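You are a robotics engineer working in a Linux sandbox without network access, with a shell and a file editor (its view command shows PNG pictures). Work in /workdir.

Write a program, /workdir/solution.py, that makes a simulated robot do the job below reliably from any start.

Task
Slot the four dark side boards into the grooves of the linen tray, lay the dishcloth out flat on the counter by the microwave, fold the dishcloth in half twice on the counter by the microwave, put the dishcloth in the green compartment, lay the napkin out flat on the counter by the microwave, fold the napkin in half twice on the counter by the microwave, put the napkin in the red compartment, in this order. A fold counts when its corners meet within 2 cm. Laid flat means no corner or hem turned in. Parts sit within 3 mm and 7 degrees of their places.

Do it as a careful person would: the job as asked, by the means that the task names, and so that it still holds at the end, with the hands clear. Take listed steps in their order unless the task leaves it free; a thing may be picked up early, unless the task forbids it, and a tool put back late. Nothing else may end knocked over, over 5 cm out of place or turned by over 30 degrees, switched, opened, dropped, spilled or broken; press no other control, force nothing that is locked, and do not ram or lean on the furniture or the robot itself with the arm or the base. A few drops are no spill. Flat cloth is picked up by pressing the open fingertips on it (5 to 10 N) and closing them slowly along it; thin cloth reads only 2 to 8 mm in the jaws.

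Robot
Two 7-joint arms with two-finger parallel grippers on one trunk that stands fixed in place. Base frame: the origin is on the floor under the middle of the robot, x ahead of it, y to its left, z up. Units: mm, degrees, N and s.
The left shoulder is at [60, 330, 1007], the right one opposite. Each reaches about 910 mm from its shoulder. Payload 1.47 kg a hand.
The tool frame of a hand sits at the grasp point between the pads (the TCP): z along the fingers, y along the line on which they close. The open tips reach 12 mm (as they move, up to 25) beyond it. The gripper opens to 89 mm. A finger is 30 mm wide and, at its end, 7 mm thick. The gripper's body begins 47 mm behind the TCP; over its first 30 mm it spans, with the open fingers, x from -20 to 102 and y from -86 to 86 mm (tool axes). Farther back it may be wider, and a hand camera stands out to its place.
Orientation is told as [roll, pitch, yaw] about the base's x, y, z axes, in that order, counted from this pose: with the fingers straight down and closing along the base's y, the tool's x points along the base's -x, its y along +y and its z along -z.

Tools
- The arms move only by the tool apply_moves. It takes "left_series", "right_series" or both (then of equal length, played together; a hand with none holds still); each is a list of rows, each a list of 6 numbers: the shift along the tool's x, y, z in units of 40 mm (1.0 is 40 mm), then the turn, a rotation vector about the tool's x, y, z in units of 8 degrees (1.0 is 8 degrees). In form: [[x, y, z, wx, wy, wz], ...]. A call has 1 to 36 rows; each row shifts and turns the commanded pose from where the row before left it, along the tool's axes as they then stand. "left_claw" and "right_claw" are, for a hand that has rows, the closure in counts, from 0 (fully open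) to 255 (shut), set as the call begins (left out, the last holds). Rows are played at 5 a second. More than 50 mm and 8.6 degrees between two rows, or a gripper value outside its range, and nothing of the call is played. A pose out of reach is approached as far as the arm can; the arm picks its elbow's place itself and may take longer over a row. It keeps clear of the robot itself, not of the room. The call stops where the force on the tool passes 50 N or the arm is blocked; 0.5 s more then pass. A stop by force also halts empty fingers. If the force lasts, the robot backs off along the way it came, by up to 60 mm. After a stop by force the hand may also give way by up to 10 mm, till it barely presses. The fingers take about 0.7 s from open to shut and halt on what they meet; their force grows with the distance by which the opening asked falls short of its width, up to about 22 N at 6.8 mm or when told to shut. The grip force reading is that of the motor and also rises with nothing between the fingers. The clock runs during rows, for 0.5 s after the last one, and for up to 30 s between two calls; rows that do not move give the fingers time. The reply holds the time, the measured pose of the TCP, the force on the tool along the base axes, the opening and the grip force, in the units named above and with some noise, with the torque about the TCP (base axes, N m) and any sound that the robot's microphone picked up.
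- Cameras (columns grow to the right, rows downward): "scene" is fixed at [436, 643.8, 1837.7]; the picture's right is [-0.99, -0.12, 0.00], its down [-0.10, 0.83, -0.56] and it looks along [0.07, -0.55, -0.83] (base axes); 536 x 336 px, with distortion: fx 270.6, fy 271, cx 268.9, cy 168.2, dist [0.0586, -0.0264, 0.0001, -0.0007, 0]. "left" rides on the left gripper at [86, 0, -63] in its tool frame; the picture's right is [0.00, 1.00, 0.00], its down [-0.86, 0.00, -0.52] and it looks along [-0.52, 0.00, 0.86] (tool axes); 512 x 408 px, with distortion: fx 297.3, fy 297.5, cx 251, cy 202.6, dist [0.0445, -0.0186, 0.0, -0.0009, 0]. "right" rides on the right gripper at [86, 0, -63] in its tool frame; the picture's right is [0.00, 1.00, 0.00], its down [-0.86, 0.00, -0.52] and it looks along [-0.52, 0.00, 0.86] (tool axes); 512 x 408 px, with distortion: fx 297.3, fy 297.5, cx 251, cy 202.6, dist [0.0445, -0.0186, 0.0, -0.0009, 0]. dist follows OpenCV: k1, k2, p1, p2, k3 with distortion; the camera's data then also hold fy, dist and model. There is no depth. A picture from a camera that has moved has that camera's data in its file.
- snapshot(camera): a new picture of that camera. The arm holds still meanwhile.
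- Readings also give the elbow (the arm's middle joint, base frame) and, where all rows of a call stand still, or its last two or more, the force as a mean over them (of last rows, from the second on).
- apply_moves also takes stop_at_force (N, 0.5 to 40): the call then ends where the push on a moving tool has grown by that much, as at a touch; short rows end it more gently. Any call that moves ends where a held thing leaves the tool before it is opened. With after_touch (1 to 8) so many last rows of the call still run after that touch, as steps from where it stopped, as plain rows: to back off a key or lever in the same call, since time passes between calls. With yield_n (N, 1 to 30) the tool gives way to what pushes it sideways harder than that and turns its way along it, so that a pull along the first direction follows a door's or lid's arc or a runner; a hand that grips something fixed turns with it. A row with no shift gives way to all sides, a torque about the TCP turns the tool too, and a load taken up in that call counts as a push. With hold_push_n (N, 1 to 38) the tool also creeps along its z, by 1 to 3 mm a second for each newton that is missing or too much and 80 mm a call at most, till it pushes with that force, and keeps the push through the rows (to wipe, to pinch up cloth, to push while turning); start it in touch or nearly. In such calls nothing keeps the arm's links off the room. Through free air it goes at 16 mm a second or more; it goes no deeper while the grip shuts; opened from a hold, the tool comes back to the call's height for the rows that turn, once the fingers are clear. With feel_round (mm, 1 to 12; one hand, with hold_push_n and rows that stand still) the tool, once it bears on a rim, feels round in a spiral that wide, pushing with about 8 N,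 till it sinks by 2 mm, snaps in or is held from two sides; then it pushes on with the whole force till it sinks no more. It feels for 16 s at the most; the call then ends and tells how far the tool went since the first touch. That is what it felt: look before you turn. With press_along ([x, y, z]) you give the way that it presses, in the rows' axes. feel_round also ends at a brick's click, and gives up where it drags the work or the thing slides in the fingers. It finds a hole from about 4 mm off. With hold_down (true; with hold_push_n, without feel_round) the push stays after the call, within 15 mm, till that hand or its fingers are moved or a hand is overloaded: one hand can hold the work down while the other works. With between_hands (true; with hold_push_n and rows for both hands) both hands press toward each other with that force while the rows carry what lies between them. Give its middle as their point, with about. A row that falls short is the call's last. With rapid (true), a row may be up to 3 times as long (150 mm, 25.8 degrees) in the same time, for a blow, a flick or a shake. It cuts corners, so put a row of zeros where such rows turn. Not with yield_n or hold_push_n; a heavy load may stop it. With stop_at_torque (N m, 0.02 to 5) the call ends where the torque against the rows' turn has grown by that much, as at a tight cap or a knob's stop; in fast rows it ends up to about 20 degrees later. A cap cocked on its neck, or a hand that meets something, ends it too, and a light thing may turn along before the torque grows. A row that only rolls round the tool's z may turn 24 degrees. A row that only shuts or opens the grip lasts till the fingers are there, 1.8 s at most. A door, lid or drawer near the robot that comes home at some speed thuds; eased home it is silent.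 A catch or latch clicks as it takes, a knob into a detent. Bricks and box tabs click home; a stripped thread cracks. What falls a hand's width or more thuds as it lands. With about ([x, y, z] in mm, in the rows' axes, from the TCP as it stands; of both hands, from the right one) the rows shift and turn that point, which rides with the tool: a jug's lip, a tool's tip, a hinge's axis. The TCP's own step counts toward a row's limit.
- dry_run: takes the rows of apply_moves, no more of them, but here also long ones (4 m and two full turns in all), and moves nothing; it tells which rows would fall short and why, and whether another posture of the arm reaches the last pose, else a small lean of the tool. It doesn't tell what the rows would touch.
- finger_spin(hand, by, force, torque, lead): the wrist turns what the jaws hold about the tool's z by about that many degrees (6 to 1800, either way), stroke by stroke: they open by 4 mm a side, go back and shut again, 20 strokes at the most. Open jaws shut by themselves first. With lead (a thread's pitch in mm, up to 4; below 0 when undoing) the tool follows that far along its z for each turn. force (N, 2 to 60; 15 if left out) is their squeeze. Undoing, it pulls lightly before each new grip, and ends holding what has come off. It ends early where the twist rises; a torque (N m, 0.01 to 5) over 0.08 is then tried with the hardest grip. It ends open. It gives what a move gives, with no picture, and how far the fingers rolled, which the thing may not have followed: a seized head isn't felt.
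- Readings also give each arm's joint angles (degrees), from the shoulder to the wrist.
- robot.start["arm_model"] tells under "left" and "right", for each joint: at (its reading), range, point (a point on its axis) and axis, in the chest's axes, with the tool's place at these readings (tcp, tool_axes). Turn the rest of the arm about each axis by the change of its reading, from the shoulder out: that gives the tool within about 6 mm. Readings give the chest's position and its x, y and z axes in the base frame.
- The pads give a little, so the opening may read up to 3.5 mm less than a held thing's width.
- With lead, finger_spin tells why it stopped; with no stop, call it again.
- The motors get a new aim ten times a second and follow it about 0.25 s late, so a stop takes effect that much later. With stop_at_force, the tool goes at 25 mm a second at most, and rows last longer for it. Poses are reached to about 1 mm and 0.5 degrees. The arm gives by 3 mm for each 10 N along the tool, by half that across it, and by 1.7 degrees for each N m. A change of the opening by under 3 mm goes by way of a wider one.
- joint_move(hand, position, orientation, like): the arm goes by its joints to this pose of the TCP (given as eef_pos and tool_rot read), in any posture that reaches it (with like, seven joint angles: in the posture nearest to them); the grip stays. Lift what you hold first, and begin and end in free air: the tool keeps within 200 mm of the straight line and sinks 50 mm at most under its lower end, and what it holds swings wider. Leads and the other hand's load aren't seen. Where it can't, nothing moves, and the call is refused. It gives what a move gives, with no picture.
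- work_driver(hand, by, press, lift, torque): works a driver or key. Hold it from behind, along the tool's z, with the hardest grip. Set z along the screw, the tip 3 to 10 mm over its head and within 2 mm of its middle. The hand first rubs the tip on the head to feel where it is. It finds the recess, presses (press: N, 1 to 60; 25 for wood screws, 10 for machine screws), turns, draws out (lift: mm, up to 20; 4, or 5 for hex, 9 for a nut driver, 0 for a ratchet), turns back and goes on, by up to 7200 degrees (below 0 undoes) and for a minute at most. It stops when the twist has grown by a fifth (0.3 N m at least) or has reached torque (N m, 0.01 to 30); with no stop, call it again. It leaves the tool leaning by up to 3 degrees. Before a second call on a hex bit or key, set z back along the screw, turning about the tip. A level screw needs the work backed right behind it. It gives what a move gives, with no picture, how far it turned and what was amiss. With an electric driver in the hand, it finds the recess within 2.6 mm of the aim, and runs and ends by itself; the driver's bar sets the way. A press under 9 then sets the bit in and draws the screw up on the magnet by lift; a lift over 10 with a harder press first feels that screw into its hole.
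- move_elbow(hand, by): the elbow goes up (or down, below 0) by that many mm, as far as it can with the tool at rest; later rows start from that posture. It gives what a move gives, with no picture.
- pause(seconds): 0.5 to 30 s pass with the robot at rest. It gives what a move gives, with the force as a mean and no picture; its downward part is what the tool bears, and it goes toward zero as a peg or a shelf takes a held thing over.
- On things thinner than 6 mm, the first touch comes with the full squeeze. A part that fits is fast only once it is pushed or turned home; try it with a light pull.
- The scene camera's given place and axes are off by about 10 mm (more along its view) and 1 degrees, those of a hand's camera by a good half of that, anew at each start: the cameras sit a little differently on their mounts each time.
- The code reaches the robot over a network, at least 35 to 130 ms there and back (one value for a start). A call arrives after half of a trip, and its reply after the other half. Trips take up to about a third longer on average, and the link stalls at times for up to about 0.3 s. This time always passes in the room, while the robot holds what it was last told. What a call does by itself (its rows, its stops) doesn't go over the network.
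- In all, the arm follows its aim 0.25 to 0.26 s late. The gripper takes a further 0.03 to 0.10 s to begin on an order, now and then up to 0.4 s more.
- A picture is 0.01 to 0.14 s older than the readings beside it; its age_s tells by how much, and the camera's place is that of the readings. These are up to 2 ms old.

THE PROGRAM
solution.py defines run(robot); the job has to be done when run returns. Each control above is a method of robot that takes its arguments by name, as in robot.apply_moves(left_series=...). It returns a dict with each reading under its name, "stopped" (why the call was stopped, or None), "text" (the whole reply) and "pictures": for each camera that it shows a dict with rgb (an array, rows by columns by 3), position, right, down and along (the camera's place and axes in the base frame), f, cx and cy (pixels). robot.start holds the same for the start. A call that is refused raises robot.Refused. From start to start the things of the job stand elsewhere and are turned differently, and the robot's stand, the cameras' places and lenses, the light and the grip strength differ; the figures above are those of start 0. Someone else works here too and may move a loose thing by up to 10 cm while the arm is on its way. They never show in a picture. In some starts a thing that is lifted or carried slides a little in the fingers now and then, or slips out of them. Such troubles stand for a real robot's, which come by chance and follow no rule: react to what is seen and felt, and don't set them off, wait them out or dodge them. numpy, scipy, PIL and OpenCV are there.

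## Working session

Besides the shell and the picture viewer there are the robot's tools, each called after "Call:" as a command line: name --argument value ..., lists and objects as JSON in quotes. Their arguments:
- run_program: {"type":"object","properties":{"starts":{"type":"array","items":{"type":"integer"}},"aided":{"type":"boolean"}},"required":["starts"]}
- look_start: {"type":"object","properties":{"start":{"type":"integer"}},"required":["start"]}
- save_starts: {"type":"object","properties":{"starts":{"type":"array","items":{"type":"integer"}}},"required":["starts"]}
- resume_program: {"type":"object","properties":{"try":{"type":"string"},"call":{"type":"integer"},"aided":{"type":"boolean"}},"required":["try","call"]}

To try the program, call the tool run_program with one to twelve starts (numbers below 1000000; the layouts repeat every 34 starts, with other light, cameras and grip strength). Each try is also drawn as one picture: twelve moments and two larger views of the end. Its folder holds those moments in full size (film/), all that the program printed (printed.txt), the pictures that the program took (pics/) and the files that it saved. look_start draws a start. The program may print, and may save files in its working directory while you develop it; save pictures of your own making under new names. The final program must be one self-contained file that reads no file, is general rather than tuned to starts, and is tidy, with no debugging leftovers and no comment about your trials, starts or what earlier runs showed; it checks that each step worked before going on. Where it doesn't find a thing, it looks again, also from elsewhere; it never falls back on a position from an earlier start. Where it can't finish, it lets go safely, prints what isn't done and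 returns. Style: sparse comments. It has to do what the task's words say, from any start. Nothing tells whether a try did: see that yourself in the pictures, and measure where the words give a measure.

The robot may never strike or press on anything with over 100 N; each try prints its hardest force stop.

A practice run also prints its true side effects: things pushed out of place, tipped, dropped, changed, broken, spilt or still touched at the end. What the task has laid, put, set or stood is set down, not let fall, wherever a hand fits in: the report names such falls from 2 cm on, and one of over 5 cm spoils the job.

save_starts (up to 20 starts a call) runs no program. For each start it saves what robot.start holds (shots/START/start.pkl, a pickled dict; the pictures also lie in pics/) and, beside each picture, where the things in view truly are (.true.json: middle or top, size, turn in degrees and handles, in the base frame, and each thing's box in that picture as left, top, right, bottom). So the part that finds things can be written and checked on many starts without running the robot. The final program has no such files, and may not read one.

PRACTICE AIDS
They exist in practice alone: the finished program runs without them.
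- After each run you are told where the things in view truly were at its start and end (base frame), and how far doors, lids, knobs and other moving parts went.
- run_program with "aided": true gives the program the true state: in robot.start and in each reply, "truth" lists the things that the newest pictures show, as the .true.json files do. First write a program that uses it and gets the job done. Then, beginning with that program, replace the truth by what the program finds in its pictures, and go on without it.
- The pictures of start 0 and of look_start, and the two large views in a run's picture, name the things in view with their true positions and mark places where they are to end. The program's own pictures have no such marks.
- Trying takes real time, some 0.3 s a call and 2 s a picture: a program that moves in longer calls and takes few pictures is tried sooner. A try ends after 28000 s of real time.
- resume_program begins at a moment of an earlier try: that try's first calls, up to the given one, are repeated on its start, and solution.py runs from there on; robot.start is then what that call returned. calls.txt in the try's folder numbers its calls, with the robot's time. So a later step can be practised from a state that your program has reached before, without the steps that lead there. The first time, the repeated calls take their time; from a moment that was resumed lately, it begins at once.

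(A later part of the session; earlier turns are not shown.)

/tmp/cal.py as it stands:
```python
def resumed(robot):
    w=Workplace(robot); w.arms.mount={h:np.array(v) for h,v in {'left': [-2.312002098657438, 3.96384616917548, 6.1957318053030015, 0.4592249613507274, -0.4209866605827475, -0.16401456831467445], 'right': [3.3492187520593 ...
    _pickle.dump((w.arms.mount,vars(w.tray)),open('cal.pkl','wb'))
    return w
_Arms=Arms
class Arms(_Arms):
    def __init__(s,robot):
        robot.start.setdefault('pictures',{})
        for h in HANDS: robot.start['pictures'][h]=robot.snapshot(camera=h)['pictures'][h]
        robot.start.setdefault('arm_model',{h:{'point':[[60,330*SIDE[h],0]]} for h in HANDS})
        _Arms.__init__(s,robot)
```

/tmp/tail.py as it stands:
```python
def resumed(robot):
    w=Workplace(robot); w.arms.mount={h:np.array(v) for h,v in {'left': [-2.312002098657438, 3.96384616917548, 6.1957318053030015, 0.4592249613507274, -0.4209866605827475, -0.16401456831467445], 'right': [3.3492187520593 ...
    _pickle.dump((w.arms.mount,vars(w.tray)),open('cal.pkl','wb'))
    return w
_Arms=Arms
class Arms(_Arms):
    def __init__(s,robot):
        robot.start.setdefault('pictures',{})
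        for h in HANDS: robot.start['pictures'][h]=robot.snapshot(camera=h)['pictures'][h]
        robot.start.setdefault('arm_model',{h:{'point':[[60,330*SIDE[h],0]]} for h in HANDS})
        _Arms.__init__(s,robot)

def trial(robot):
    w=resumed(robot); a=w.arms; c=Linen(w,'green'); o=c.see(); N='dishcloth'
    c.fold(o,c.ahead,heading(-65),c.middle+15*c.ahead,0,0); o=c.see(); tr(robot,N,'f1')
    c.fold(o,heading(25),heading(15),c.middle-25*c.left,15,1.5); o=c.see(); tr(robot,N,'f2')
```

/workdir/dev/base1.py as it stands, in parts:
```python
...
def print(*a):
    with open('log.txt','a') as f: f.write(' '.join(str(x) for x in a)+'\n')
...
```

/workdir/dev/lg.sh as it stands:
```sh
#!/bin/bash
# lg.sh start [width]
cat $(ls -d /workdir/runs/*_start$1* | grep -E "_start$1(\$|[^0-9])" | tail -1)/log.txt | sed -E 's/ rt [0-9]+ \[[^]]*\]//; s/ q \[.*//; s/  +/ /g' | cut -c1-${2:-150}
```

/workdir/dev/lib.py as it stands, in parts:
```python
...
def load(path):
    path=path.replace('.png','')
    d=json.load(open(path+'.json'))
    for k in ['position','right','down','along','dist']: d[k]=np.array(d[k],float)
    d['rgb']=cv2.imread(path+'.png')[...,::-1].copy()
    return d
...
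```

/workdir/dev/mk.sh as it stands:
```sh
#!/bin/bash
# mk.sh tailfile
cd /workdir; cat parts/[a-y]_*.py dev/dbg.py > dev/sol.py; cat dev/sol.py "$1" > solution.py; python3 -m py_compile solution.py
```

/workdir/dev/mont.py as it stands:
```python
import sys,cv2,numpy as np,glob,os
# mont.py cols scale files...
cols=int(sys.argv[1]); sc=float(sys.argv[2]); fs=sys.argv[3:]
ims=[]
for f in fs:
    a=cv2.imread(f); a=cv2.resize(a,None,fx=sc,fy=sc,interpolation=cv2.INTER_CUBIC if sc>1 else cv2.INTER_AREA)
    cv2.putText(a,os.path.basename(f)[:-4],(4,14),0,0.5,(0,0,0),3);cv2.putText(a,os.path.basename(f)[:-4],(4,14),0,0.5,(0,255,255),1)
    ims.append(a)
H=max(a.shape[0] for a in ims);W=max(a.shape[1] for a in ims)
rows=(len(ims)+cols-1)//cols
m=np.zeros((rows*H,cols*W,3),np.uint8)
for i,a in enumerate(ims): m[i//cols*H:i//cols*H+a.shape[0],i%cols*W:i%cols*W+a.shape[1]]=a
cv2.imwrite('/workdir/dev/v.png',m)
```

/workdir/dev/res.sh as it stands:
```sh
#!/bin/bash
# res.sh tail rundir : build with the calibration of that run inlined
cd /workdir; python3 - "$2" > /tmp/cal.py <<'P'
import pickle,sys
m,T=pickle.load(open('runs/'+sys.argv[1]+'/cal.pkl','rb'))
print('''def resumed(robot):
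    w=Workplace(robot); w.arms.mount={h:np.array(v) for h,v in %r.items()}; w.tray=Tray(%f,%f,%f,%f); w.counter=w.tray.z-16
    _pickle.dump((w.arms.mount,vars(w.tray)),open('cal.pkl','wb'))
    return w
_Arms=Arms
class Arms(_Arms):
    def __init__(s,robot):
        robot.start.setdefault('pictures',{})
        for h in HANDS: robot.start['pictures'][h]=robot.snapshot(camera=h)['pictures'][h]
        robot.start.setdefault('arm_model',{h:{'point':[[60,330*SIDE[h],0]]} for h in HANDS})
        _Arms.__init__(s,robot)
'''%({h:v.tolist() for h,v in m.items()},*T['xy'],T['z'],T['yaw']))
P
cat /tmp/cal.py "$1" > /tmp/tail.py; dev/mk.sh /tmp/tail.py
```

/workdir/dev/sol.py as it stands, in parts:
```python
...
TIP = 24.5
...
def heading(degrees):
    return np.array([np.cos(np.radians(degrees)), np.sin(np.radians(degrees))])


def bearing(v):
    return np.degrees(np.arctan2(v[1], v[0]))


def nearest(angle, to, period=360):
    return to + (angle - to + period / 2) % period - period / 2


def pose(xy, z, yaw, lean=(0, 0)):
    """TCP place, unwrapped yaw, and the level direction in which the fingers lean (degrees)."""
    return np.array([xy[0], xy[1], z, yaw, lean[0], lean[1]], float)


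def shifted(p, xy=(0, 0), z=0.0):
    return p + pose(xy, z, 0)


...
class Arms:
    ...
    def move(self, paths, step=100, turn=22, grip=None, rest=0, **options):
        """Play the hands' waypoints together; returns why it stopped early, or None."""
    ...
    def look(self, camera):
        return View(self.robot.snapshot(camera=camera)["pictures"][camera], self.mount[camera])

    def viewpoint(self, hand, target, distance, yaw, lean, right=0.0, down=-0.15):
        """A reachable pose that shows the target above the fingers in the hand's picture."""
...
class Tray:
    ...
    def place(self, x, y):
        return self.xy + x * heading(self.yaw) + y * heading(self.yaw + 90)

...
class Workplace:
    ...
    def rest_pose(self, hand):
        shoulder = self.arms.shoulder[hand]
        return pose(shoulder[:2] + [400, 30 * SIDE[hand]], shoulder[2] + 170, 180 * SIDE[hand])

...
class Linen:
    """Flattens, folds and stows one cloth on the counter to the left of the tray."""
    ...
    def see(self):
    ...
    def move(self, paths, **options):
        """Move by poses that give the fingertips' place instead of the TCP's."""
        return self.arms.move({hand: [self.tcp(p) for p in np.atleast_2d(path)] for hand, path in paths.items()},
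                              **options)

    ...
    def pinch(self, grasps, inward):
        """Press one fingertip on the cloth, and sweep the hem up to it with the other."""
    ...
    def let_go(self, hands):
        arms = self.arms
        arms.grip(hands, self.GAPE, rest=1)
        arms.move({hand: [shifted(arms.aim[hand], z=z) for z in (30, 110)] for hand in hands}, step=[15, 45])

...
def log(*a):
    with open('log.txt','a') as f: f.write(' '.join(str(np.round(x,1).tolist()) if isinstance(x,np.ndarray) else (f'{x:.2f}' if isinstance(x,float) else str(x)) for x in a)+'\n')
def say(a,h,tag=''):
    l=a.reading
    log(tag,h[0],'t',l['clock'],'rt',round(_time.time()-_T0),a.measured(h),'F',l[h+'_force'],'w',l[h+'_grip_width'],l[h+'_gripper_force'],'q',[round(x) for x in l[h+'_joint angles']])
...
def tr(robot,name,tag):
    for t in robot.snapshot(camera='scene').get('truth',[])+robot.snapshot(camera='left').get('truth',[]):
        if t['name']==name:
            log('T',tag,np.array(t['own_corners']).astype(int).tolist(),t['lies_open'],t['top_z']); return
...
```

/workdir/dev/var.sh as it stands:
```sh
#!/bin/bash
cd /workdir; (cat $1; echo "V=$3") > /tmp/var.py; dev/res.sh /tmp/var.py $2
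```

```bash
cd /workdir && cat parts/b_tray.py parts/f_survey.py parts/c_boardsee.py parts/g_boards.py; cat dev/t_boards.py
```

```text
def sharp_edge(view, points, normals, reach):
    """Slide pixels along their normals to where the colour is halfway between its two sides."""
    offsets = np.linspace(-reach, reach, 21)
    taps = (points[:, None] + offsets[:, None] * normals[:, None]).astype(np.float32)
    profile = cv2.remap(view.rgb.astype(np.float32), taps, None, cv2.INTER_LINEAR)
    inner, outer = profile[:, :2].mean(1, keepdims=True), profile[:, -2:].mean(1, keepdims=True)
    share = ((profile - inner) * (outer - inner)).sum(2) / (((outer - inner) ** 2).sum(2) + 1e-6)
    beyond = np.clip(2 * share - 0.5, 0, 1).sum(1)
    return points + normals * ((len(offsets) / 2 - beyond) * (offsets[1] - offsets[0]))[:, None]


def disc_outlines(view):
    """Outlines of the round green and red marks that lie on light wood."""
    red, blue = view.tints()
    wood = (red > 0.05) & (red < 0.55) & (blue < -0.18)
    found = {"green": [], "red": []}
    for colour, level in (("green", -0.12 - red), ("red", red - 0.66), ("red", red - 0.42)):
        fine = cv2.resize(level, None, fx=3, fy=3, interpolation=cv2.INTER_LINEAR) > 0
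        for contour in cv2.findContours(fine.astype(np.uint8), cv2.RETR_LIST, cv2.CHAIN_APPROX_NONE)[0]:
            if len(contour) < 40:
                continue
            outline = (contour[:, 0] - 1) / 3.0
            centre, size, angle = cv2.fitEllipse(outline.astype(np.float32))
            if not min(size) > max(3, 0.3 * max(size)):
                continue
            frame = np.array([heading(angle), heading(angle + 90)])
            roundness = np.abs(np.linalg.norm(2 * (outline - centre) @ frame.T / size, axis=1) - 1).max()
            spokes = heading(np.arange(0, 360, 10)).T * size / 2 @ frame
            ring = np.rint(centre + spokes * (1.05 + 7 / min(size))).astype(int)
            inside = (ring >= 0).all() and (ring < red.shape[::-1]).all()
            if roundness < 0.02 + 3 / min(size) and inside and wood[ring[:, 1], ring[:, 0]].mean() > 0.7:
                normals = spokes / np.linalg.norm(spokes, axis=1, keepdims=True)
                found[colour].append(sharp_edge(view, centre + spokes, normals, min(4, min(size) / 3)))
    return found


def locate_marks(view):
    """Rough places of the two marks from one picture, by their known size and spacing."""
    found = disc_outlines(view)
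    for outlines in itertools.product(found["green"], found["red"]):
        rims = [view.on_level(outline, view.origin[2] - 1) - view.origin[:2] for outline in outlines]
        circles = [cv2.minEnclosingCircle((1000 * rim).astype(np.float32)) for rim in rims]
        centres = np.array([centre for centre, _ in circles]) / 1000
        drop = DISC_GAP / np.linalg.norm(centres[1] - centres[0])
        if all(abs(radius / 1000 * drop / DISC_RADIUS - 1) < 0.25 for _, radius in circles):
            return view.origin + drop * np.c_[centres, [-1, -1]]
    return None


class Tray:
    """The tray's frame: midway between the marks, y toward the red one, z on its floor."""

    def __init__(self, x, y, z, yaw):
        self.xy, self.z, self.yaw = np.array([x, y]), z, yaw

    @classmethod
    def from_marks(cls, marks):
        return cls(*marks.mean(0), bearing(marks[1] - marks[0]) - 90)

    def place(self, x, y):
        return self.xy + x * heading(self.yaw) + y * heading(self.yaw + 90)

    def mark(self, colour):
        return self.place(0, DISC_GAP / 2 * (1 if colour == "red" else -1))

    def sightings(self, view, within=45):
        """The marks that the picture shows about where they are expected."""
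        seen = {}
        for colour, outlines in disc_outlines(view).items():
            for outline in outlines:
                rim = view.on_level(outline, self.z)
                radius = np.linalg.norm(rim - rim.mean(0), axis=1).mean()
                if np.linalg.norm(rim.mean(0) - self.mark(colour)) < within and abs(radius - DISC_RADIUS) < 8:
                    seen[colour] = (view.picture, colour, outline)
        return list(seen.values())


def fit_tray(sightings, tray, mount, free_mount):
    """Fit the tray, and with free_mount the camera's mount and the tray's height, to the marks' outlines."""
    def unpack(v):
        return Tray(v[0], v[1], v[5] if free_mount else tray.z, v[2]), (v[6:] if free_mount else mount)

    def misfit(v):
        guess, seat = unpack(v)
        errors = [seat * [0.1, 0.1, 0.1, 1, 1, 1]]
        for picture, colour, outline in sightings:
            rim = View(picture, seat).on_level(outline, guess.z)
            errors.append(np.linalg.norm(rim - guess.mark(colour), axis=1) - v[3 + (colour == "red")])
        return np.concatenate(errors)

    first = [*tray.xy, tray.yaw, DISC_RADIUS, DISC_RADIUS] + ([tray.z, *mount] if free_mount else [])
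    fit = least_squares(misfit, first)
    return (*unpack(fit.x), np.sqrt(np.mean(fit.fun[6:] ** 2)))


class Workplace:
    """The arms, and what has been measured of the tray and the counter."""

    def __init__(self, robot):
        self.arms = Arms(robot)
        self.tray = None
        self.counter = None

    def rest_pose(self, hand):
        shoulder = self.arms.shoulder[hand]
        return pose(shoulder[:2] + [400, 30 * SIDE[hand]], shoulder[2] + 170, 180 * SIDE[hand])

    def survey(self):
        """Find the tray, and calibrate each hand's camera on its marks."""
        arms = self.arms
        for camera in ("scene", "left", "right"):
            marks = locate_marks(View(arms.robot.start["pictures"][camera]))
            if marks is not None:
                self.tray = Tray.from_marks(marks)
        arms.move({hand: self.rest_pose(hand) for hand in HANDS})
        if self.tray is None:
            self.tray = Tray.from_marks(self.search_tray("right"))
        self.calibrate("left")
        arms.move({"left": self.rest_pose("left")})
        self.calibrate("right")
        self.counter = self.tray.z - TRAY_FLOOR

    def search_tray(self, hand):
        arms = self.arms
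        for x, y in itertools.product((450, 520), (180, 300, 60)):
            place = arms.shoulder[hand] + [x, -y * SIDE[hand], 260]
            arms.move({hand: arms.reaching(hand, pose(place, place[2], 180 * SIDE[hand], (20, 0)))})
            marks = locate_marks(arms.look(hand))
            if marks is not None:
                return marks
        raise Failure("the linen tray was not found")

    def calibrate(self, hand):
        arms = self.arms
        stations = [(400, 180, 30, 0.0, -0.2), (330, 100, 15, 0.0, 0.05), (330, 150, 10, 0.3, -0.2),
                    (200, 180, 25, 0.0, -0.05), (320, 200, 0, -0.3, -0.25), (330, 255, 15, 0.0, 0.05)]
        for _ in range(3):
            sightings = []
            for distance, yaw, lean, right, down in stations:
                middle = np.r_[self.tray.xy, self.tray.z]
                lean = lean * arms.outward(hand, middle)
                arms.move({hand: arms.viewpoint(hand, middle, distance, yaw * SIDE[hand], lean, right, down)}, rest=1)
                sightings += self.tray.sightings(arms.look(hand))
            if len(sightings) >= 8:
                tray, mount, misfit = fit_tray(sightings, self.tray, np.zeros(6), True)
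                log("calib", hand, len(sightings), tray.xy, tray.z, tray.yaw, mount, misfit)  #D
                if misfit < 0.5:
                    self.tray, arms.mount[hand] = tray, mount
                    return
            self.tray = Tray.from_marks(self.search_tray(hand))
        raise Failure("the %s camera could not be calibrated" % hand)

    def relocate_tray(self, hand):
        arms, tray = self.arms, self.tray
        for shift in (0, 0, 40, -40):
            target = np.r_[tray.place(0, shift), tray.z]
            above = arms.viewpoint(hand, target, 260, 180 * SIDE[hand] + tray.yaw, 20 * heading(tray.yaw))
            arms.move({hand: above}, step=45, turn=14, rest=1)
            sightings = tray.sightings(arms.look(hand))
            if len(sightings) == 2:
                self.tray = fit_tray(sightings, tray, arms.mount[hand], False)[0]
                log("tray", self.tray.xy, self.tray.yaw)  #D
                return
            tray = Tray.from_marks(self.search_tray(hand))
            tray.z = self.tray.z
        raise Failure("the linen tray was lost")

    def tray_offset(self, view):
        """How far the marks in this picture lie from where they are expected; None if unseen."""
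        gaps = []
        for _, colour, outline in self.tray.sightings(view):
            rim = view.on_level(outline, self.tray.z) - self.tray.mark(colour)
            gaps.append(np.linalg.lstsq(np.c_[2 * rim, np.ones(len(rim))], (rim ** 2).sum(1), rcond=None)[0][:2])
        return np.mean(gaps, axis=0) if gaps else None


def level_grid(centre, yaw, along, across):
    """Level places, rows running along the heading yaw and columns to its left."""
    return centre + along[:, None, None] * heading(yaw) + across[None, :, None] * heading(yaw + 90)


def dark_wood(view):
    red, blue = view.tints()
    return (red > 0.25) & (red < 0.85) & (red + 0.55 * blue > 0.12) & (blue < -0.08)


def standing_boards(views, centre, z):
    """Top edges of boards: narrow brown stripes that all the views put at the same place at height z."""
    span = np.arange(-260.0, 260.0)
    tops = [(view, view.rgb[..., 0] * dark_wood(view).astype(np.float32)) for view in views]
    shade = np.min([view.sample(top, level_grid(centre, 0, span, span), z) for view, top in tops], axis=0)
    hits = []
    for yaw in np.arange(-90, 90, 1.0):
        taps = (level_grid(-span[0], yaw, span, span)[..., ::-1]).astype(np.float32)
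        turned = cv2.blur(cv2.remap(shade, taps, None, cv2.INTER_LINEAR), (3, 1))
        flank = np.maximum(np.roll(turned, 6, 1), np.roll(turned, -6, 1))
        score = cv2.blur(np.clip((turned - flank) / (0.4 * turned + 12), 0, 1), (5, int(BOARD_LENGTH) - 1))
        peaks = np.argwhere((score > 0.45) & (score == cv2.dilate(score, np.ones((61, 15)))))
        hits += [(score[i, j], centre + span[i] * heading(yaw) + span[j] * heading(yaw + 90), yaw) for i, j in peaks]
    boards = []
    for score, middle, yaw in sorted(hits, key=lambda hit: -hit[0]):
        if all(abs((middle - other) @ heading(turn + 90)) > 10 or np.linalg.norm(middle - other) > 120
               for other, turn in boards):
            boards.append((middle, yaw))
            log("  board", float(score), middle, yaw)  #D
    return boards


def board_close_up(view, middle, yaw, z):
    """Refine a top edge's middle from the half that lies under the camera; None if it isn't there."""
    across, light = np.arange(-12, 12.1, 0.25), np.log(view.rgb.astype(np.float32) + 20)
    half = int(BOARD_THICK / 2 / 0.25)
    stations, offsets = np.array([35.0, 53.0, 71.0]), []
    brown = dark_wood(view).astype(np.float32)
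    for station in stations:
        grid = level_grid(middle, yaw, station + np.arange(-9, 9, 0.5), across)
        slope = ndimage.gaussian_filter1d(view.sample(light, grid, z).mean(0), 1.5, axis=0, order=1)
        edge = np.sqrt(np.linalg.norm(slope, axis=1))
        share = ndimage.uniform_filter1d(view.sample(brown, grid, z).mean(0), 2 * half - 6)
        offsets.append(across[np.argmax(np.roll(edge, half) * np.roll(edge, -half) * share * (np.abs(across) < 9))])
    middle = middle + np.median(offsets) * heading(yaw + 90)
    spine = view.sample(brown, level_grid(middle, yaw, np.arange(30.0, 65.0), np.zeros(1)), z)
    if np.diff(np.sort(offsets)).min() > 1 or spine.mean() < 0.8:
        return None
    along = np.arange(-30, 25, 0.25)
    strip = view.sample(light, level_grid(middle, yaw, BOARD_LENGTH / 2 + along, np.arange(-1.5, 1.6, 0.5)), z)
    strip = ndimage.gaussian_filter1d(strip.mean(1), 1.5, axis=0)
    tint = strip[:, [0, 2]] - strip[:, [1]]
    beyond = np.linalg.norm(tint - np.median(tint[:40], axis=0), axis=1) > 0.13
    change = np.argmax(ndimage.binary_opening(beyond, np.ones(4)))
    if change < 20:
        return None
    edge = np.linalg.norm(np.gradient(strip, axis=0), axis=1)
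    return middle + along[change - 8 + np.argmax(edge[change - 8:change + 3])] * heading(yaw)


class Joiner:
    """Moves the side boards from the rack into the tray's grooves with the right hand."""

    HAND = "right"
    LEAN, DIP, CARRY = 20.0, 2.5, 72.0
    GRASP = np.array([6.0, 4.0])

    def __init__(self, place):
        self.place, self.arms = place, place.arms
        self.top = place.counter + BOARD_TOP
        self.depth = TRAY_FLOOR + BOARD_HEIGHT - BOARD_TOP
        self.grasp = self.GRASP.copy()
        self.waiting = []

    def holding(self, middle, yaw, rise=0.0, dip=0.0):
        """The hand's pose with the held board's top edge at middle, raised, and dipped at its near end."""
        ahead = self.grasp[0] - np.radians(dip) * (BOARD_HEIGHT + self.grasp[1])
        return pose(middle + ahead * heading(yaw), self.top + self.grasp[1] + rise, yaw - 180,
                    (self.LEAN + dip) * heading(yaw))

    def has_board(self):
        return 2 < self.arms.width(self.HAND) < 8

    def find_boards(self):
        arms, tray = self.arms, self.place.tray
        for spot in ((0, -290), (90, -330), (0, -420), (140, -150)):
            centre, views = tray.place(*spot), []
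            for lean in (-10, 10):
                above = arms.viewpoint(self.HAND, np.r_[centre, self.top], 310, -180, (25, lean))
                arms.move({self.HAND: above}, grip=OPEN, rest=1)
                views.append(arms.look(self.HAND))
            boards = [(middle, yaw) for middle, yaw in standing_boards(views, centre, self.top)
                      if min(np.linalg.norm(middle - tray.place(x, y)) for x, y, _ in GROOVES) > 15]
            if boards:
                return sorted(boards, key=lambda board: np.linalg.norm(board[0] - tray.xy))
        raise Failure("no side board was found")

    def fetch(self):
        arms, hand = self.arms, self.HAND
        self.grasp = self.GRASP.copy()
        for _ in range(5):
            self.waiting = self.waiting or self.find_boards()
            middle, yaw = self.waiting.pop(0)
            ahead = middle + 15 * heading(yaw)
            arms.move({hand: [self.holding(ahead, yaw, self.CARRY), self.holding(ahead, yaw, 36)]},
                      step=[80, 30], grip=22, rest=1)
            rough = middle  #D
            middle = board_close_up(arms.look(hand), middle, yaw, self.top)
            log("closeup", None if middle is None else middle - rough)  #D
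            if middle is not None:
                path = [self.holding(middle, yaw, 29), self.holding(middle, yaw)]
                if not arms.move({hand: path}, step=5, stop_at_force=5):
                    arms.grip([hand], 0)
                    if self.has_board():
                        now = arms.measured(hand)
                        self.grasp = np.array([(now[:2] - middle) @ heading(yaw), now[2] - self.top])
                        arms.move({hand: [shifted(arms.aim[hand], z=z) for z in (16, self.CARRY)]}, step=[6, 30])
                        if self.has_board():
                            return
                    arms.grip([hand], 22)
            arms.move({hand: shifted(arms.aim[hand], z=60)}, step=30)
            self.waiting = []
        raise Failure("a side board could not be picked up")

    def line_up(self, groove):
        """Measure the groove and the held board in one picture, with the board's end clear of the tray."""
        arms, hand = self.arms, self.HAND
        for _ in range(3):
            tray = self.place.tray
            middle, yaw = tray.place(*groove[:2]), tray.yaw + groove[2]
            beyond = tray.place(groove[0] + 30, groove[1])
            arms.move({hand: self.holding(beyond, yaw, self.CARRY)}, step=45, turn=14, rest=1)
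            view = arms.look(hand)
            offset = self.place.tray_offset(view)
            if offset is not None and np.linalg.norm(offset) < 2:
                now = arms.measured(hand)
                held = board_close_up(view, now[:2] - self.grasp[0] * heading(yaw), yaw, now[2] - self.grasp[1])
                log("offset", offset, "grasp", self.grasp, "inhand", None if held is None else np.array([heading(yaw), heading(yaw + 90)]) @ (now[:2] - held))  #D
                if held is not None:
                    self.grasp[0] = (now[:2] - held) @ heading(yaw)
                    offset += np.clip((now[:2] - held) @ heading(yaw + 90), -1, 1) * heading(yaw + 90)
                return middle + offset, yaw
            self.place.relocate_tray(hand)
        raise Failure("the linen tray keeps moving")

    def slot(self, middle, yaw):
        """Dip the near corner into the groove, slide it to the groove's end, and lower the rest."""
        arms, hand = self.arms, self.HAND
        drop = np.radians(self.DIP) * (BOARD_LENGTH / 2 + self.grasp[0])

        def dipped(along, aside, corner_height):
            return self.holding(middle + along * heading(yaw) + aside * heading(yaw + 90), yaw,
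                                self.depth + drop + corner_height, self.DIP)

        for aside in (0, 0.8, -0.8, 1.6, -1.6):
            corner = middle + (3 - BOARD_LENGTH / 2) * heading(yaw) + aside * heading(yaw + 90)
            arms.aim[hand] = arms.measured(hand)
            arms.move({hand: [dipped(3, aside, 6), dipped(3, aside, 2)]}, step=[25, 4])
            arms.settle(hand, dipped(3, aside, 2), np.r_[corner, self.place.tray.z + 2], 0.45)
            arms.aim[hand] = dipped(3, aside, 2 + arms.measured(hand)[2] - dipped(3, aside, 2)[2])
            arms.move({hand: dipped(3, aside, -4.5)}, step=2, stop_at_force=2.5)
            say(arms, hand, "corner %s" % (arms.measured(hand) - dipped(3, 0, 0)).round(1))  #D
            if arms.measured(hand)[2] < dipped(3, aside, -1.4)[2]:
                break
        else:
            return False
        for along in (-1.5, -3):
            arms.move({hand: dipped(along, aside, -4.5)}, step=2)
            say(arms, hand, "slid %s" % (arms.measured(hand) - dipped(0, 0, 0)).round(1))  #D
            level = self.holding(middle + (along + 1) * heading(yaw) + aside * heading(yaw + 90), yaw)
            arms.move({hand: [dipped(along, aside, -9.3), shifted(level, z=1.5), shifted(level, z=-3)]},
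                      step=2, turn=1, stop_at_force=6)
            say(arms, hand, "down %s" % (arms.measured(hand) - level).round(1))  #D
            if arms.measured(hand)[2] < level[2] + 4:
                return True
        return False

    def release_and_press(self, middle, yaw):
        """Let go, and press on the top edge to feel that the board is home."""
        arms, hand = self.arms, self.HAND
        arms.grip([hand], 18)
        over = pose(middle, self.top + 36, yaw - 180, self.LEAN * heading(yaw))
        arms.move({hand: [shifted(arms.aim[hand], z=34), over]}, step=20)
        arms.move({hand: [over, over, shifted(over, z=-16)]}, step=3, grip=0, stop_at_force=4)
        say(arms, hand, "pressed %.1f" % (arms.measured(hand)[2] - self.top))  #D
        arms.move({hand: shifted(over, z=20)})

    def build(self):
        for groove in GROOVES:
            self.fetch()
            middle, yaw = self.line_up(groove)
            if not self.slot(middle, yaw):
                raise Failure("slot")
            self.release_and_press(middle, yaw)
            self.place.relocate_tray(self.HAND)
def trial(robot):
    w=Workplace(robot); a=w.arms; w.survey(); say(a,'right')
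    _pickle.dump((a.mount,vars(w.tray)),open('cal.pkl','wb'))
    Joiner(w).build()
    T=w.tray
    a.move({'right':a.viewpoint('right',np.r_[T.place(0,-60),T.z],400,-180,(25,0))}); 
    for t in robot.snapshot(camera='right').get('truth',[]):
        if t['name'] in('side board','linen tray'): log(t['name'],t['centre'],t['yaw'],t['tilt'])
    a.move({'right':w.rest_pose('right')})
    for xy,d in (((130,420),450),((230,520),330)):
        a.move({'left':a.viewpoint('left',np.r_[T.place(*xy),910],d,180,(25,0))},rest=1); a.look('left')
```

```bash
cd /workdir && ls runs/019_start4 runs/019_start4/pics runs/019_start4/film; tail -5 runs/019_start4/calls.txt; cat runs/019_start4/log.txt | cut -c1-200; python3 -c "
import json
d=json.load(open('shots/4/pics/000_scene.true.json')) if __import__('os').path.exists('shots/4/pics/000_scene.true.json') else None
for t in (d if isinstance(d,list) else d.get('things',d)): print(t)
" | cut -c1-600; nproc; free -g
```

```text
runs/019_start4:
cal.pkl
calls.txt
film
film.png
log.txt
pics
printed.txt
solution.py

runs/019_start4/film:
00_96s.png
01_101s.png
02_114s.png
03_114s.png
04_120s.png
05_123s.png
06_131s.png
07_138s.png
08_146s.png
09_146s.png
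10_146s.png
11_146s.png

runs/019_start4/pics:
091_left.json
091_left.png
092_left.json
092_left.png
093_right.json
093_right.png
095_left.json
095_left.png
106_left.json
106_left.png
107_right.json
107_right.png
113_left.json
113_left.png
114_scene.json
114_scene.png
115_left.json
115_left.png
125_left.json
125_left.png
126_right.json
126_right.png
132_left.json
132_left.png
133_scene.json
133_scene.png
134_left.json
134_left.png
105 143.8 s apply_moves
106 146.1 s apply_moves
107 146.2 s snapshot
108 146.3 s snapshot
109 146.4 s snapshot
see 77244 [([386.0, 121.0], 0.88), ([665.0, 131.0], 0.82), ([384.0, 397.0], 0.72), ([664.0, 403.0], 0.29)]
down l t 102.00 rt 13 [394.8, 379.2, 934.9, 271.0, 0.4, 0.1] F [-0.1, 0.9, 3.4] w 42.20 0.00 q [12, -25, -19, 146, -10, 58, 91]
down r t 102.00 rt 13 [394.3, 141.4, 935.3, -87.9, 0.3, 0.0] F [-0.3, 0.1, 3.2] w 42.30 0.40 q [60, 22, -6, 93, 2, 64, -39]
shut l t 105.80 rt 27 [411.8, 379.3, 937.0, 271.0, 0.6, 0.1] F [0.8, 1.1, 6.1] w 2.50 27.80 q [13, -22, -20, 143, -8, 58, 90]
shut r t 105.80 rt 27 [409.0, 143.1, 936.3, -88.0, 0.5, 0.3] F [-1.8, 0.4, 4.9] w 3.20 6.80 q [58, 24, -6, 91, 2, 65, -40]
mid l t 115.00 rt 64 [636.5, 316.4, 1008.2, 205.1, -13.0, -6.3] F [0.0, -0.4, 0.7] w 2.50 27.50 q [11, 36, -21, 60, 17, 100, 18]
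mid r t 115.00 rt 64 [436.1, 222.0, 1008.8, -154.7, 13.7, 6.4] F [-0.1, 0.0, 0.4] w 3.00 5.00 q [70, 30, -16, 75, 0, 64, 31]
  lower corner [633.4, 391.2] [([631.0, 387.0], 0.72)]
  lower corner [381.8, 273.9] []
see 37236 [([425.0, 153.0], 0.46), ([692.0, 274.0], 0.18), ([379.0, 275.0], 0.1), ([636.0, 381.0], 0.03)]
T f1 [[637, 388, 911], [389, 281, 911], [385, 279, 911], [617, 390, 911]] 0.50 930.00
down l t 128.00 rt 97 [403.3, 249.2, 937.3, 294.3, 7.2, -13.8] F [1.1, 7.2, 3.9] w 42.50 1.00 q [1, -28, 6, 151, 20, 50, 108]
down r t 128.00 rt 97 [421.4, 190.7, 939.9, -245.6, -3.9, 15.8] F [-0.7, -5.5, 5.2] w 41.50 0.10 q [66, 27, -18, 90, 26, 57, 103]
shut l t 131.80 rt 116 [417.2, 253.7, 938.8, 294.1, 7.1, -14.2] F [-1.8, 4.1, 7.9] w 2.50 28.00 q [0, -25, 5, 148, 20, 50, 106]
shut r t 131.80 rt 116 [437.8, 197.2, 940.4, -245.6, -3.7, 16.1] F [2.7, -3.4, 5.9] w 2.50 27.80 q [64, 30, -18, 86, 26, 58, 102]
mid l t 138.20 rt 152 [516.3, 280.4, 1005.9, 285.0, 4.2, -14.4] F [0.0, 0.4, -0.9] w 2.60 27.60 q [0, -7, 0, 120, 16, 64, 98]
mid r t 138.20 rt 152 [532.1, 224.6, 1009.5, -254.9, 0.5, 19.3] F [0.0, -0.4, -1.4] w 2.50 27.50 q [54, 47, -19, 48, 28, 74, 113]
  lower corner [443.0, 288.1] [([425.0, 313.0], 0.6)]
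  lower corner [472.5, 177.9] [([439.0, 197.0], 0.5)]
see 18829 [([541.0, 345.0], 0.71), ([551.0, 201.0], 0.54), ([420.0, 191.0], 0.3), ([399.0, 311.0], 0.02)]
T f2 [[410, 318, 911], [423, 315, 918], [415, 324, 932], [413, 322, 916]] 0.25 943.00
{'name': 'side board', 'centre': [505.0, -383.0, 942.0], 'size': [180.0, 6.0, 54.0], 'yaw': 2.0, 'tilt': 0, 'foot_top_z': [915.0, 969.0], 'box': [208, 89, 250, 109]}
{'name': 'side board', 'centre': [507.0, -417.0, 942.0], 'size': [180.0, 6.0, 54.0], 'yaw': 2.0, 'tilt': 0, 'foot_top_z': [915.0, 969.0], 'box': [205, 86, 247, 104]}
{'name': 'side board', 'centre': [508.0, -451.0, 942.0], 'size': [180.0, 6.0, 54.0], 'yaw': 2.0, 'tilt': 0, 'foot_top_z': [915.0, 969.0], 'box': [203, 82, 244, 100]}
{'name': 'side board', 'centre': [509.0, -485.0, 942.0], 'size': [180.0, 6.0, 54.0], 'yaw': 2.0, 'tilt': 0, 'foot_top_z': [915.0, 969.0], 'box': [201, 79, 242, 97]}
{'name': 'dishcloth', 'centre': [631.0, 150.0, 929.0], 'corners': [[650.0, 252.0, 913.0], [591.0, 243.0, 929.0], [532.0, 113.0, 931.0], [687.0, 70.0, 911.0]], 'top_z': 985.0, 'own_corners': [[591.0, 243.0, 929.0], [698.0, 179.0, 911.0], [693.0, 146.0, 920.0], [516.0, 171.0, 911.0]], 'lies_open': 0.26, 'box': [215, 182, 277, 236]}
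{'name': 'counter by the microwave', 'top': [630.0, 250.0, 910.0], 'size': [500.0, 540.0], 'yaw': -90.0}
{'name': 'green compartment', 'top': [502.0, -242.0, 926.0], 'size': [186.0, 184.0], 'yaw': -90.0}
{'name': 'napkin', 'centre': [775.0, 393.0, 933.0], 'corners': [[838.0, 426.0, 914.0], [783.0, 490.0, 911.0], [711.0, 366.0, 920.0], [751.0, 288.0, 913.0]], 'top_z': 988.0, 'own_corners': [[786.0, 369.0, 911.0], [751.0, 288.0, 913.0], [796.0, 324.0, 911.0], [776.0, 477.0, 911.0]], 'lies_open': 0.2, 'box': [185, 258, 237, 337]}
{'name': 'red compartment', 'top': [502.0, -48.0, 926.0], 'size': [186.0, 184.0], 'yaw': -90.0}
{'name': 'linen tray', 'centre': [505.0, -145.0, 933.0], 'size': [406.0, 204.0, 46.0], 'yaw': -90.0, 'tilt': 0, 'foot_top_z': [910.0, 956.0], 'box': [208, 101, 295, 183]}
{'name': 'slotted rack', 'centre': [507.0, -434.0, 918.0], 'size': [124.0, 196.0, 16.0], 'yaw': -88.0, 'tilt': 0, 'foot_top_z': [910.0, 926.0], 'box': [201, 94, 253, 113]}
2
               total        used        free      shared  buff/cache   available
Mem:               3           0           3           0           0           3
Swap:              0           0           0
```

```bash
cd /workdir && python3 dev/mont.py 2 1.5 runs/019_start4/pics/113_left.png runs/019_start4/pics/132_left.png
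```

```text
(no output)
```

View /workdir/dev/v.png

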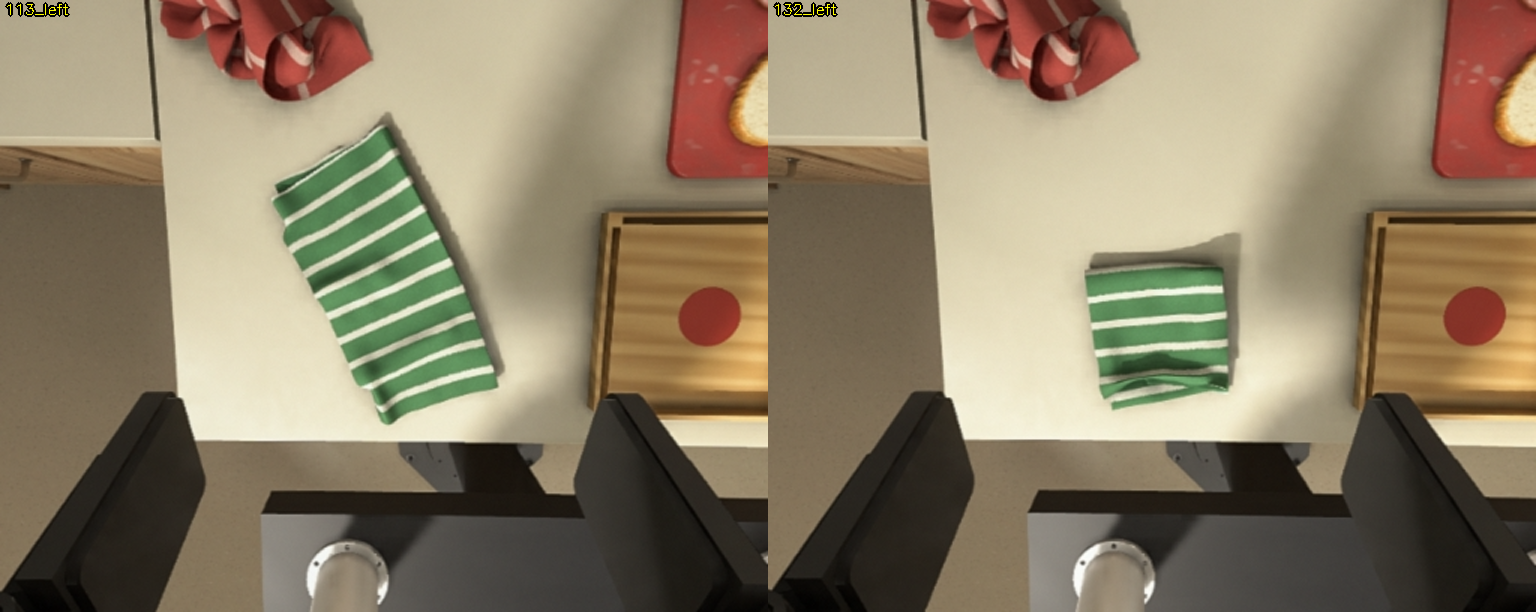

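```bash
cd /workdir && cat > dev/t_e8.py <<'E'
def trial(robot):
    w=resumed(robot); a=w.arms; c=Linen(w,'green'); o=c.see(); N='dishcloth'
    T=w.tray
    tips=o.tips(); body=-heading(15)
    first=np.argmin((tips+np.roll(tips,-1,0))@body); tips=np.roll(tips,-first,0)
    mid=(tips[0]+tips[1])/2; inward=heading(bearing(tips[1]-tips[0])+90)
    c.GAPE=50
    g=pose(mid+8*inward,c.low+2,nearest(bearing(inward)-90,105,180),4*inward)
    log(tips,g)
    c.pinch({'left':g},{'left':inward})
    yaw=g[3]+nearest(T.yaw-90-bearing(inward),0); L=heading(T.yaw+90)
    def at(y,rise,lean): return pose(T.place(-3,-97+y),T.z+TIP+rise,yaw,-lean*L)
    c.move({'left':[shifted(g,20*inward,70),shifted(g,70*inward,150),shifted(g,70*inward,200)]},step=20)
    say(a,'left','up'); tr(robot,N,'hang')
    a.move({'right':pose((330,-560),1200,-180)})
    c.move({'left':[at(0,190,30),at(-75,175,38)]},step=35,turn=8,rest=3)
    say(a,'left','over'); tr(robot,N,'over')
    c.move({'left':[at(-75,112,35),at(-55,100,30)]},step=15,turn=8)
    tr(robot,N,'touch')
    c.move({'left':[at(0,65,20),at(30,25,12),at(36,6,10)]},step=15,turn=8)
    say(a,'left','laid'); tr(robot,N,'laid')
    c.GAPE=36; c.let_go(['left']); tr(robot,N,'free')
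    a.move({'left':w.rest_pose('left')}); a.move({'right':a.viewpoint('right',np.r_[T.place(0,-97),T.z],300,-180,(22,0))},rest=1); a.look('right')
E
dev/res.sh dev/t_e8.py 013_start4
```

```text
(no output)
```

Call:
resume_program --try "019_start4" --call 109 --aided true

```text
start 4: the program ran to its end; ended at 180 s after 30 calls; force stops 0; side effects: none; picture: runs/020_start4/film.png
truly, at the start (base frame, mm): side board middle [505.0, -383.0, 942.0], turned 2.0 degrees; side board middle [507.0, -417.0, 942.0], turned 2.0 degrees; side board middle [508.0, -451.0, 942.0], turned 2.0 degrees; side board middle [509.0, -485.0, 942.0], turned 2.0 degrees; dishcloth middle [631.0, 150.0, 929.0], its own corners [[591.0, 243.0, 929.0], [698.0, 179.0, 911.0], [693.0, 146.0, 920.0], [516.0, 171.0, 911.0]], 26% lying open; counter by the microwave top [630.0, 250.0, 910.0], turned -90.0 degrees; green compartment top [502.0, -242.0, 926.0], turned -90.0 degrees; napkin middle [775.0, 393.0, 933.0], its own corners [[786.0, 369.0, 911.0], [751.0, 288.0, 913.0], [796.0, 324.0, 911.0], [776.0, 477.0, 911.0]], 20% lying open; red compartment top [502.0, -48.0, 926.0], turned -90.0 degrees; linen tray middle [505.0, -145.0, 933.0], turned -90.0 degrees; slotted rack middle [507.0, -434.0, 918.0], turned -88.0 degrees
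truly, at the end (base frame, mm): side board middle [505.0, -383.0, 942.0], turned 2.0 degrees; side board middle [507.0, -417.0, 942.0], turned 2.0 degrees; side board middle [508.0, -451.0, 942.0], turned 2.0 degrees; side board middle [509.0, -485.0, 942.0], turned 2.0 degrees; dishcloth middle [501.0, -249.0, 934.0], its own corners [[444.0, -324.0, 927.0], [439.0, -297.0, 933.0], [430.0, -300.0, 947.0], [450.0, -281.0, 929.0]], 27% lying open; counter by the microwave top [630.0, 250.0, 910.0], turned -90.0 degrees; green compartment top [502.0, -242.0, 926.0], turned -90.0 degrees; napkin middle [775.0, 393.0, 933.0], its own corners [[786.0, 369.0, 911.0], [751.0, 288.0, 913.0], [796.0, 324.0, 911.0], [776.0, 477.0, 911.0]], 20% lying open; red compartment top [502.0, -48.0, 926.0], turned -90.0 degrees; linen tray middle [505.0, -145.0, 933.0], turned -90.0 degrees; slotted rack middle [507.0, -434.0, 918.0], turned -88.0 degrees; bread slice middle [712.0, -269.0, 928.0]; bread slice middle [710.0, -113.0, 928.0]; cheddar strip middle [457.0, -572.0, 920.0], turned -2.0 degrees; plastic board middle [770.0, -190.0, 915.0], turned -90.0 degrees; cheddar strip middle [553.0, -572.0, 920.0], turned 2.0 degrees
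truly, parts that move: microwave door turns from 0 (shut) to 100 (open) degrees: 0 at the start, 0 to 0 on the way, 0 at the end; microwave timer dial turns from 0 (shut) to 300 (open) degrees: 0 at the start, 0 to 0 on the way, 0 at the end; microwave power dial turns from 0 (shut) to 180 (open) degrees: 180 at the start, 180 to 180 on the way, 180 at the end
```

```bash
cd /workdir && dev/lg.sh 4; ls runs/020_start4/pics/*.png | xargs -n1 basename | tr '\n' ' '
```

```text
see 18867 [([541.0, 345.0], 0.63), ([551.0, 201.0], 0.48), ([421.0, 192.0], 0.47), ([399.0, 311.0], 0.04)]
[[550.1, 203.4], [540.6, 341.5], [399.2, 314.8], [420.4, 194.2]] [537.3, 271.9, 936.4, 93.9, -4.0, -0.3]
down l t 152.30 F [-1.3, 0.8, 3.3] w 50.70 0.30
shut l t 155.60 F [2.1, 0.4, 7.8] w 11.50 26.60
up l t 158.60 F [0.4, 0.8, -0.9] w 11.10 24.60
T hang [[460, 325, 967], [457, 328, 1014], [438, 337, 1018], [482, 325, 983]] 0.09 1136.00
over l t 165.50 F [-0.5, -0.5, -0.4] w 4.10 4.90
T over [[452, -316, 957], [446, -324, 1002], [436, -340, 1005], [457, -298, 967]] 0.11 1120.00
T touch [[446, -322, 929], [441, -329, 938], [432, -335, 937], [453, -298, 928]] 0.15 1049.00
laid l t 170.60 F [1.4, 1.2, 5.8] w 4.80 7.50
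T laid [[444, -323, 927], [440, -299, 934], [430, -302, 948], [450, -282, 929]] 0.24 963.00
T free [[444, -324, 927], [439, -297, 933], [430, -300, 947], [450, -281, 929]] 0.27 952.00
135_left.png 136_left.png 137_right.png 139_left.png 148_scene.png 149_left.png 152_scene.png 153_left.png 155_scene.png 156_left.png 158_scene.png 159_left.png 162_scene.png 163_left.png 166_right.png 
```

```bash
cd /workdir && P=runs/020_start4/pics; python3 dev/mont.py 3 1 $P/149_left.png $P/153_left.png $P/156_left.png $P/159_left.png $P/166_right.png $P/148_scene.png
```

```text
(no output)
```

View /workdir/dev/v.png

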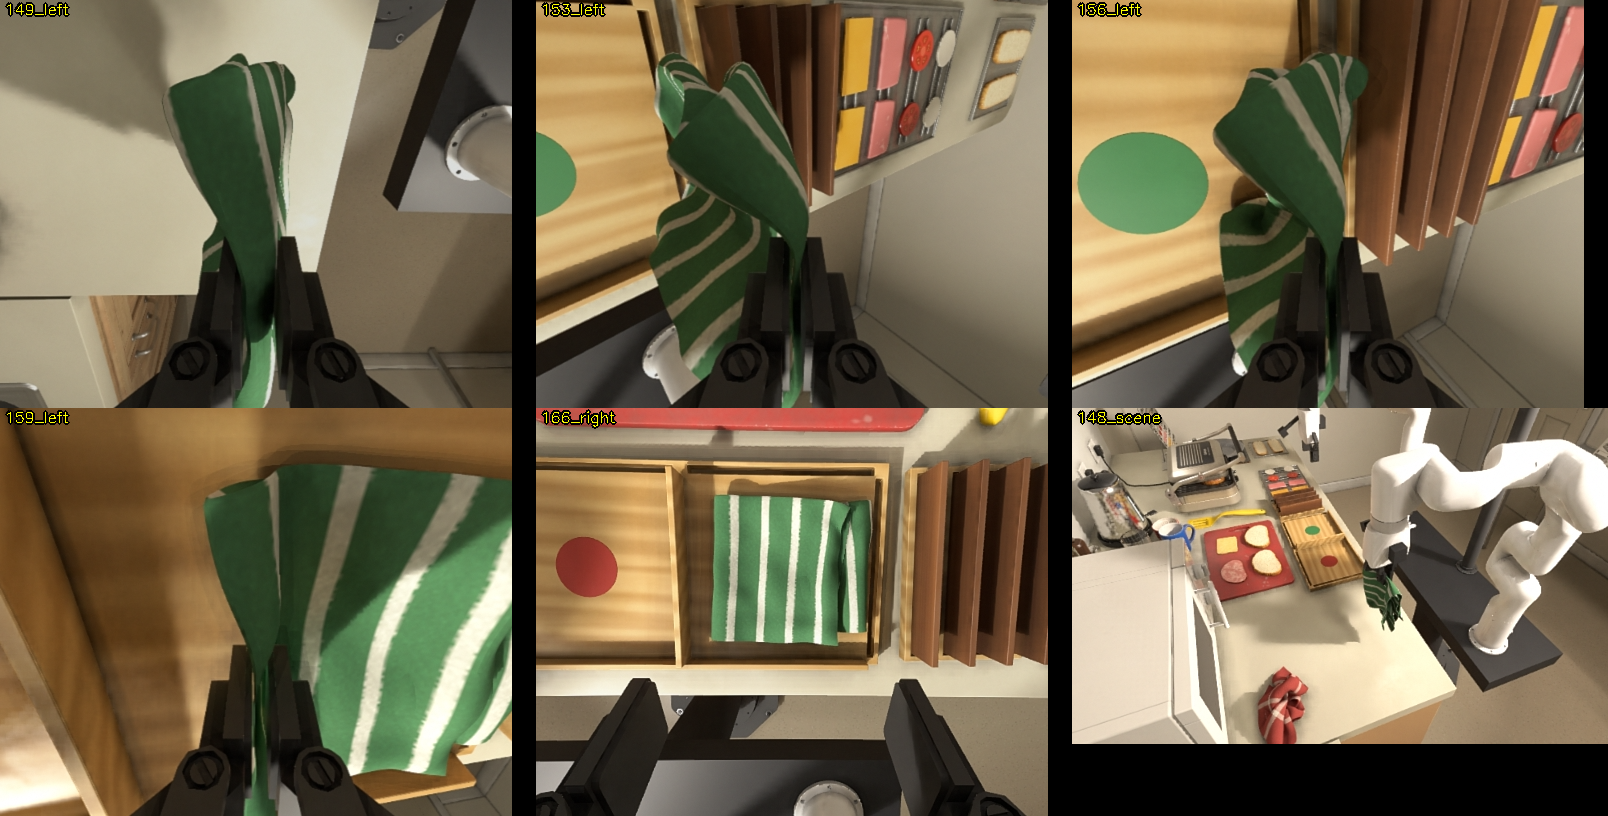

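```bash
cd /workdir && cat > dev/t_e8.py <<'E'
def trial(robot):
    w=resumed(robot); a=w.arms; c=Linen(w,'green'); o=c.see(); N='dishcloth'
    T=w.tray; B,gape,inset,tilt,share=V
    tips=o.tips(); body=heading(B)
    first=np.argmin((tips+np.roll(tips,-1,0))@body); tips=np.roll(tips,-first,0)
    mid=tips[0]*share+tips[1]*(1-share); inward=heading(bearing(tips[1]-tips[0])+90)
    c.GAPE=gape
    twist=nearest(T.yaw-90-bearing(inward),0)
    g=pose(mid+inset*inward,c.low+1,nearest(bearing(inward)-90,180-twist,180),tilt*inward)
    log(tips,g)
    c.pinch({'left':g},{'left':inward}); log(a.reading['left_moment'])
    yaw=g[3]+twist; L=heading(T.yaw+90)
    def at(y,rise,lean): return pose(T.place(-3+(share-.5)*130,-97+y),T.z+TIP+rise,yaw,-lean*L)
    c.move({'left':[shifted(g,20*inward,70),shifted(g,70*inward,150),shifted(g,70*inward,200)]},step=20)
    say(a,'left','up'); tr(robot,N,'hang')
    a.move({'right':pose((330,-560),1200,-180)})
    c.move({'left':[at(0,190,30),at(-75,175,38)]},step=35,turn=8,rest=3)
    say(a,'left','over')
    c.move({'left':[at(-75,112,35),at(-55,100,30),at(0,65,20),at(30,25,12),at(36,6,10)]},step=15,turn=8)
    say(a,'left','laid'); tr(robot,N,'laid')
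    c.GAPE=36; c.let_go(['left']); tr(robot,N,'free')
    a.move({'left':w.rest_pose('left')}); a.move({'right':a.viewpoint('right',np.r_[T.place(0,-97),T.z],300,-180,(22,0))},rest=1); a.look('right')
E
dev/var.sh dev/t_e8.py 013_start4 "(10,54,14,3,0.5)"
```

```text
(no output)
```

Call:
resume_program --try "019_start4" --call 109 --aided true

```text
start 4: the program ran to its end; ended at 177 s after 25 calls; force stops 0; side effects: none; picture: runs/021_start4/film.png
truly, at the start (base frame, mm): side board middle [505.0, -383.0, 942.0], turned 2.0 degrees; side board middle [507.0, -417.0, 942.0], turned 2.0 degrees; side board middle [508.0, -451.0, 942.0], turned 2.0 degrees; side board middle [509.0, -485.0, 942.0], turned 2.0 degrees; dishcloth middle [631.0, 150.0, 929.0], its own corners [[591.0, 243.0, 929.0], [698.0, 179.0, 911.0], [693.0, 146.0, 920.0], [516.0, 171.0, 911.0]], 26% lying open; counter by the microwave top [630.0, 250.0, 910.0], turned -90.0 degrees; green compartment top [502.0, -242.0, 926.0], turned -90.0 degrees; napkin middle [775.0, 393.0, 933.0], its own corners [[786.0, 369.0, 911.0], [751.0, 288.0, 913.0], [796.0, 324.0, 911.0], [776.0, 477.0, 911.0]], 20% lying open; red compartment top [502.0, -48.0, 926.0], turned -90.0 degrees; linen tray middle [505.0, -145.0, 933.0], turned -90.0 degrees; slotted rack middle [507.0, -434.0, 918.0], turned -88.0 degrees
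truly, at the end (base frame, mm): side board middle [505.0, -383.0, 942.0], turned 2.0 degrees; side board middle [507.0, -417.0, 942.0], turned 2.0 degrees; side board middle [508.0, -451.0, 942.0], turned 2.0 degrees; side board middle [509.0, -485.0, 942.0], turned 2.0 degrees; dishcloth middle [509.0, -250.0, 933.0], its own corners [[563.0, -164.0, 927.0], [566.0, -197.0, 933.0], [567.0, -179.0, 935.0], [571.0, -193.0, 930.0]], 26% lying open; counter by the microwave top [630.0, 250.0, 910.0], turned -90.0 degrees; green compartment top [502.0, -242.0, 926.0], turned -90.0 degrees; napkin middle [775.0, 393.0, 933.0], its own corners [[786.0, 369.0, 911.0], [751.0, 288.0, 913.0], [796.0, 324.0, 911.0], [776.0, 477.0, 911.0]], 20% lying open; red compartment top [502.0, -48.0, 926.0], turned -90.0 degrees; linen tray middle [505.0, -145.0, 933.0], turned -90.0 degrees; slotted rack middle [507.0, -434.0, 918.0], turned -88.0 degrees; bread slice middle [712.0, -269.0, 928.0]; bread slice middle [710.0, -113.0, 928.0]; plastic board middle [770.0, -190.0, 915.0], turned -90.0 degrees; cheddar strip middle [457.0, -572.0, 920.0], turned -2.0 degrees; cheddar strip middle [553.0, -572.0, 920.0], turned 2.0 degrees
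```

```bash
cd /workdir && dev/lg.sh 4; P=runs/021_start4/pics; python3 dev/mont.py 3 0.9 $(ls $P/*left.png | tail -3 | head -2) $(ls $P/*right.png | tail -1)
```

```text
see 18841 [([541.0, 345.0], 0.62), ([551.0, 201.0], 0.5), ([420.0, 191.0], 0.34), ([399.0, 311.0], 0.04)]
[[399.1, 314.6], [420.4, 194.2], [549.8, 203.9], [539.9, 341.9]] [423.5, 256.9, 935.4, 280.1, 3.0, 0.5]
down l t 152.40 F [0.1, 0.5, 5.2] w 53.80 0.70
shut l t 155.80 F [0.2, -0.4, 10.1] w 5.10 28.10
[0.05, -0.03, -0.03]
up l t 158.70 F [0.5, 0.8, 0.0] w 4.50 28.40
T hang [[461, 318, 1105], [482, 327, 1117], [485, 328, 1148], [469, 323, 1108]] 0.11 1148.00
over l t 166.00 F [0.0, 0.2, -1.0] w 4.50 28.20
laid l t 170.20 F [-0.6, 0.0, 2.4] w 4.50 27.60
T laid [[552, -184, 931], [557, -204, 950], [555, -182, 964], [561, -200, 949]] 0.22 964.00
T free [[563, -164, 927], [566, -197, 933], [567, -179, 935], [571, -193, 930]] 0.26 958.00
```

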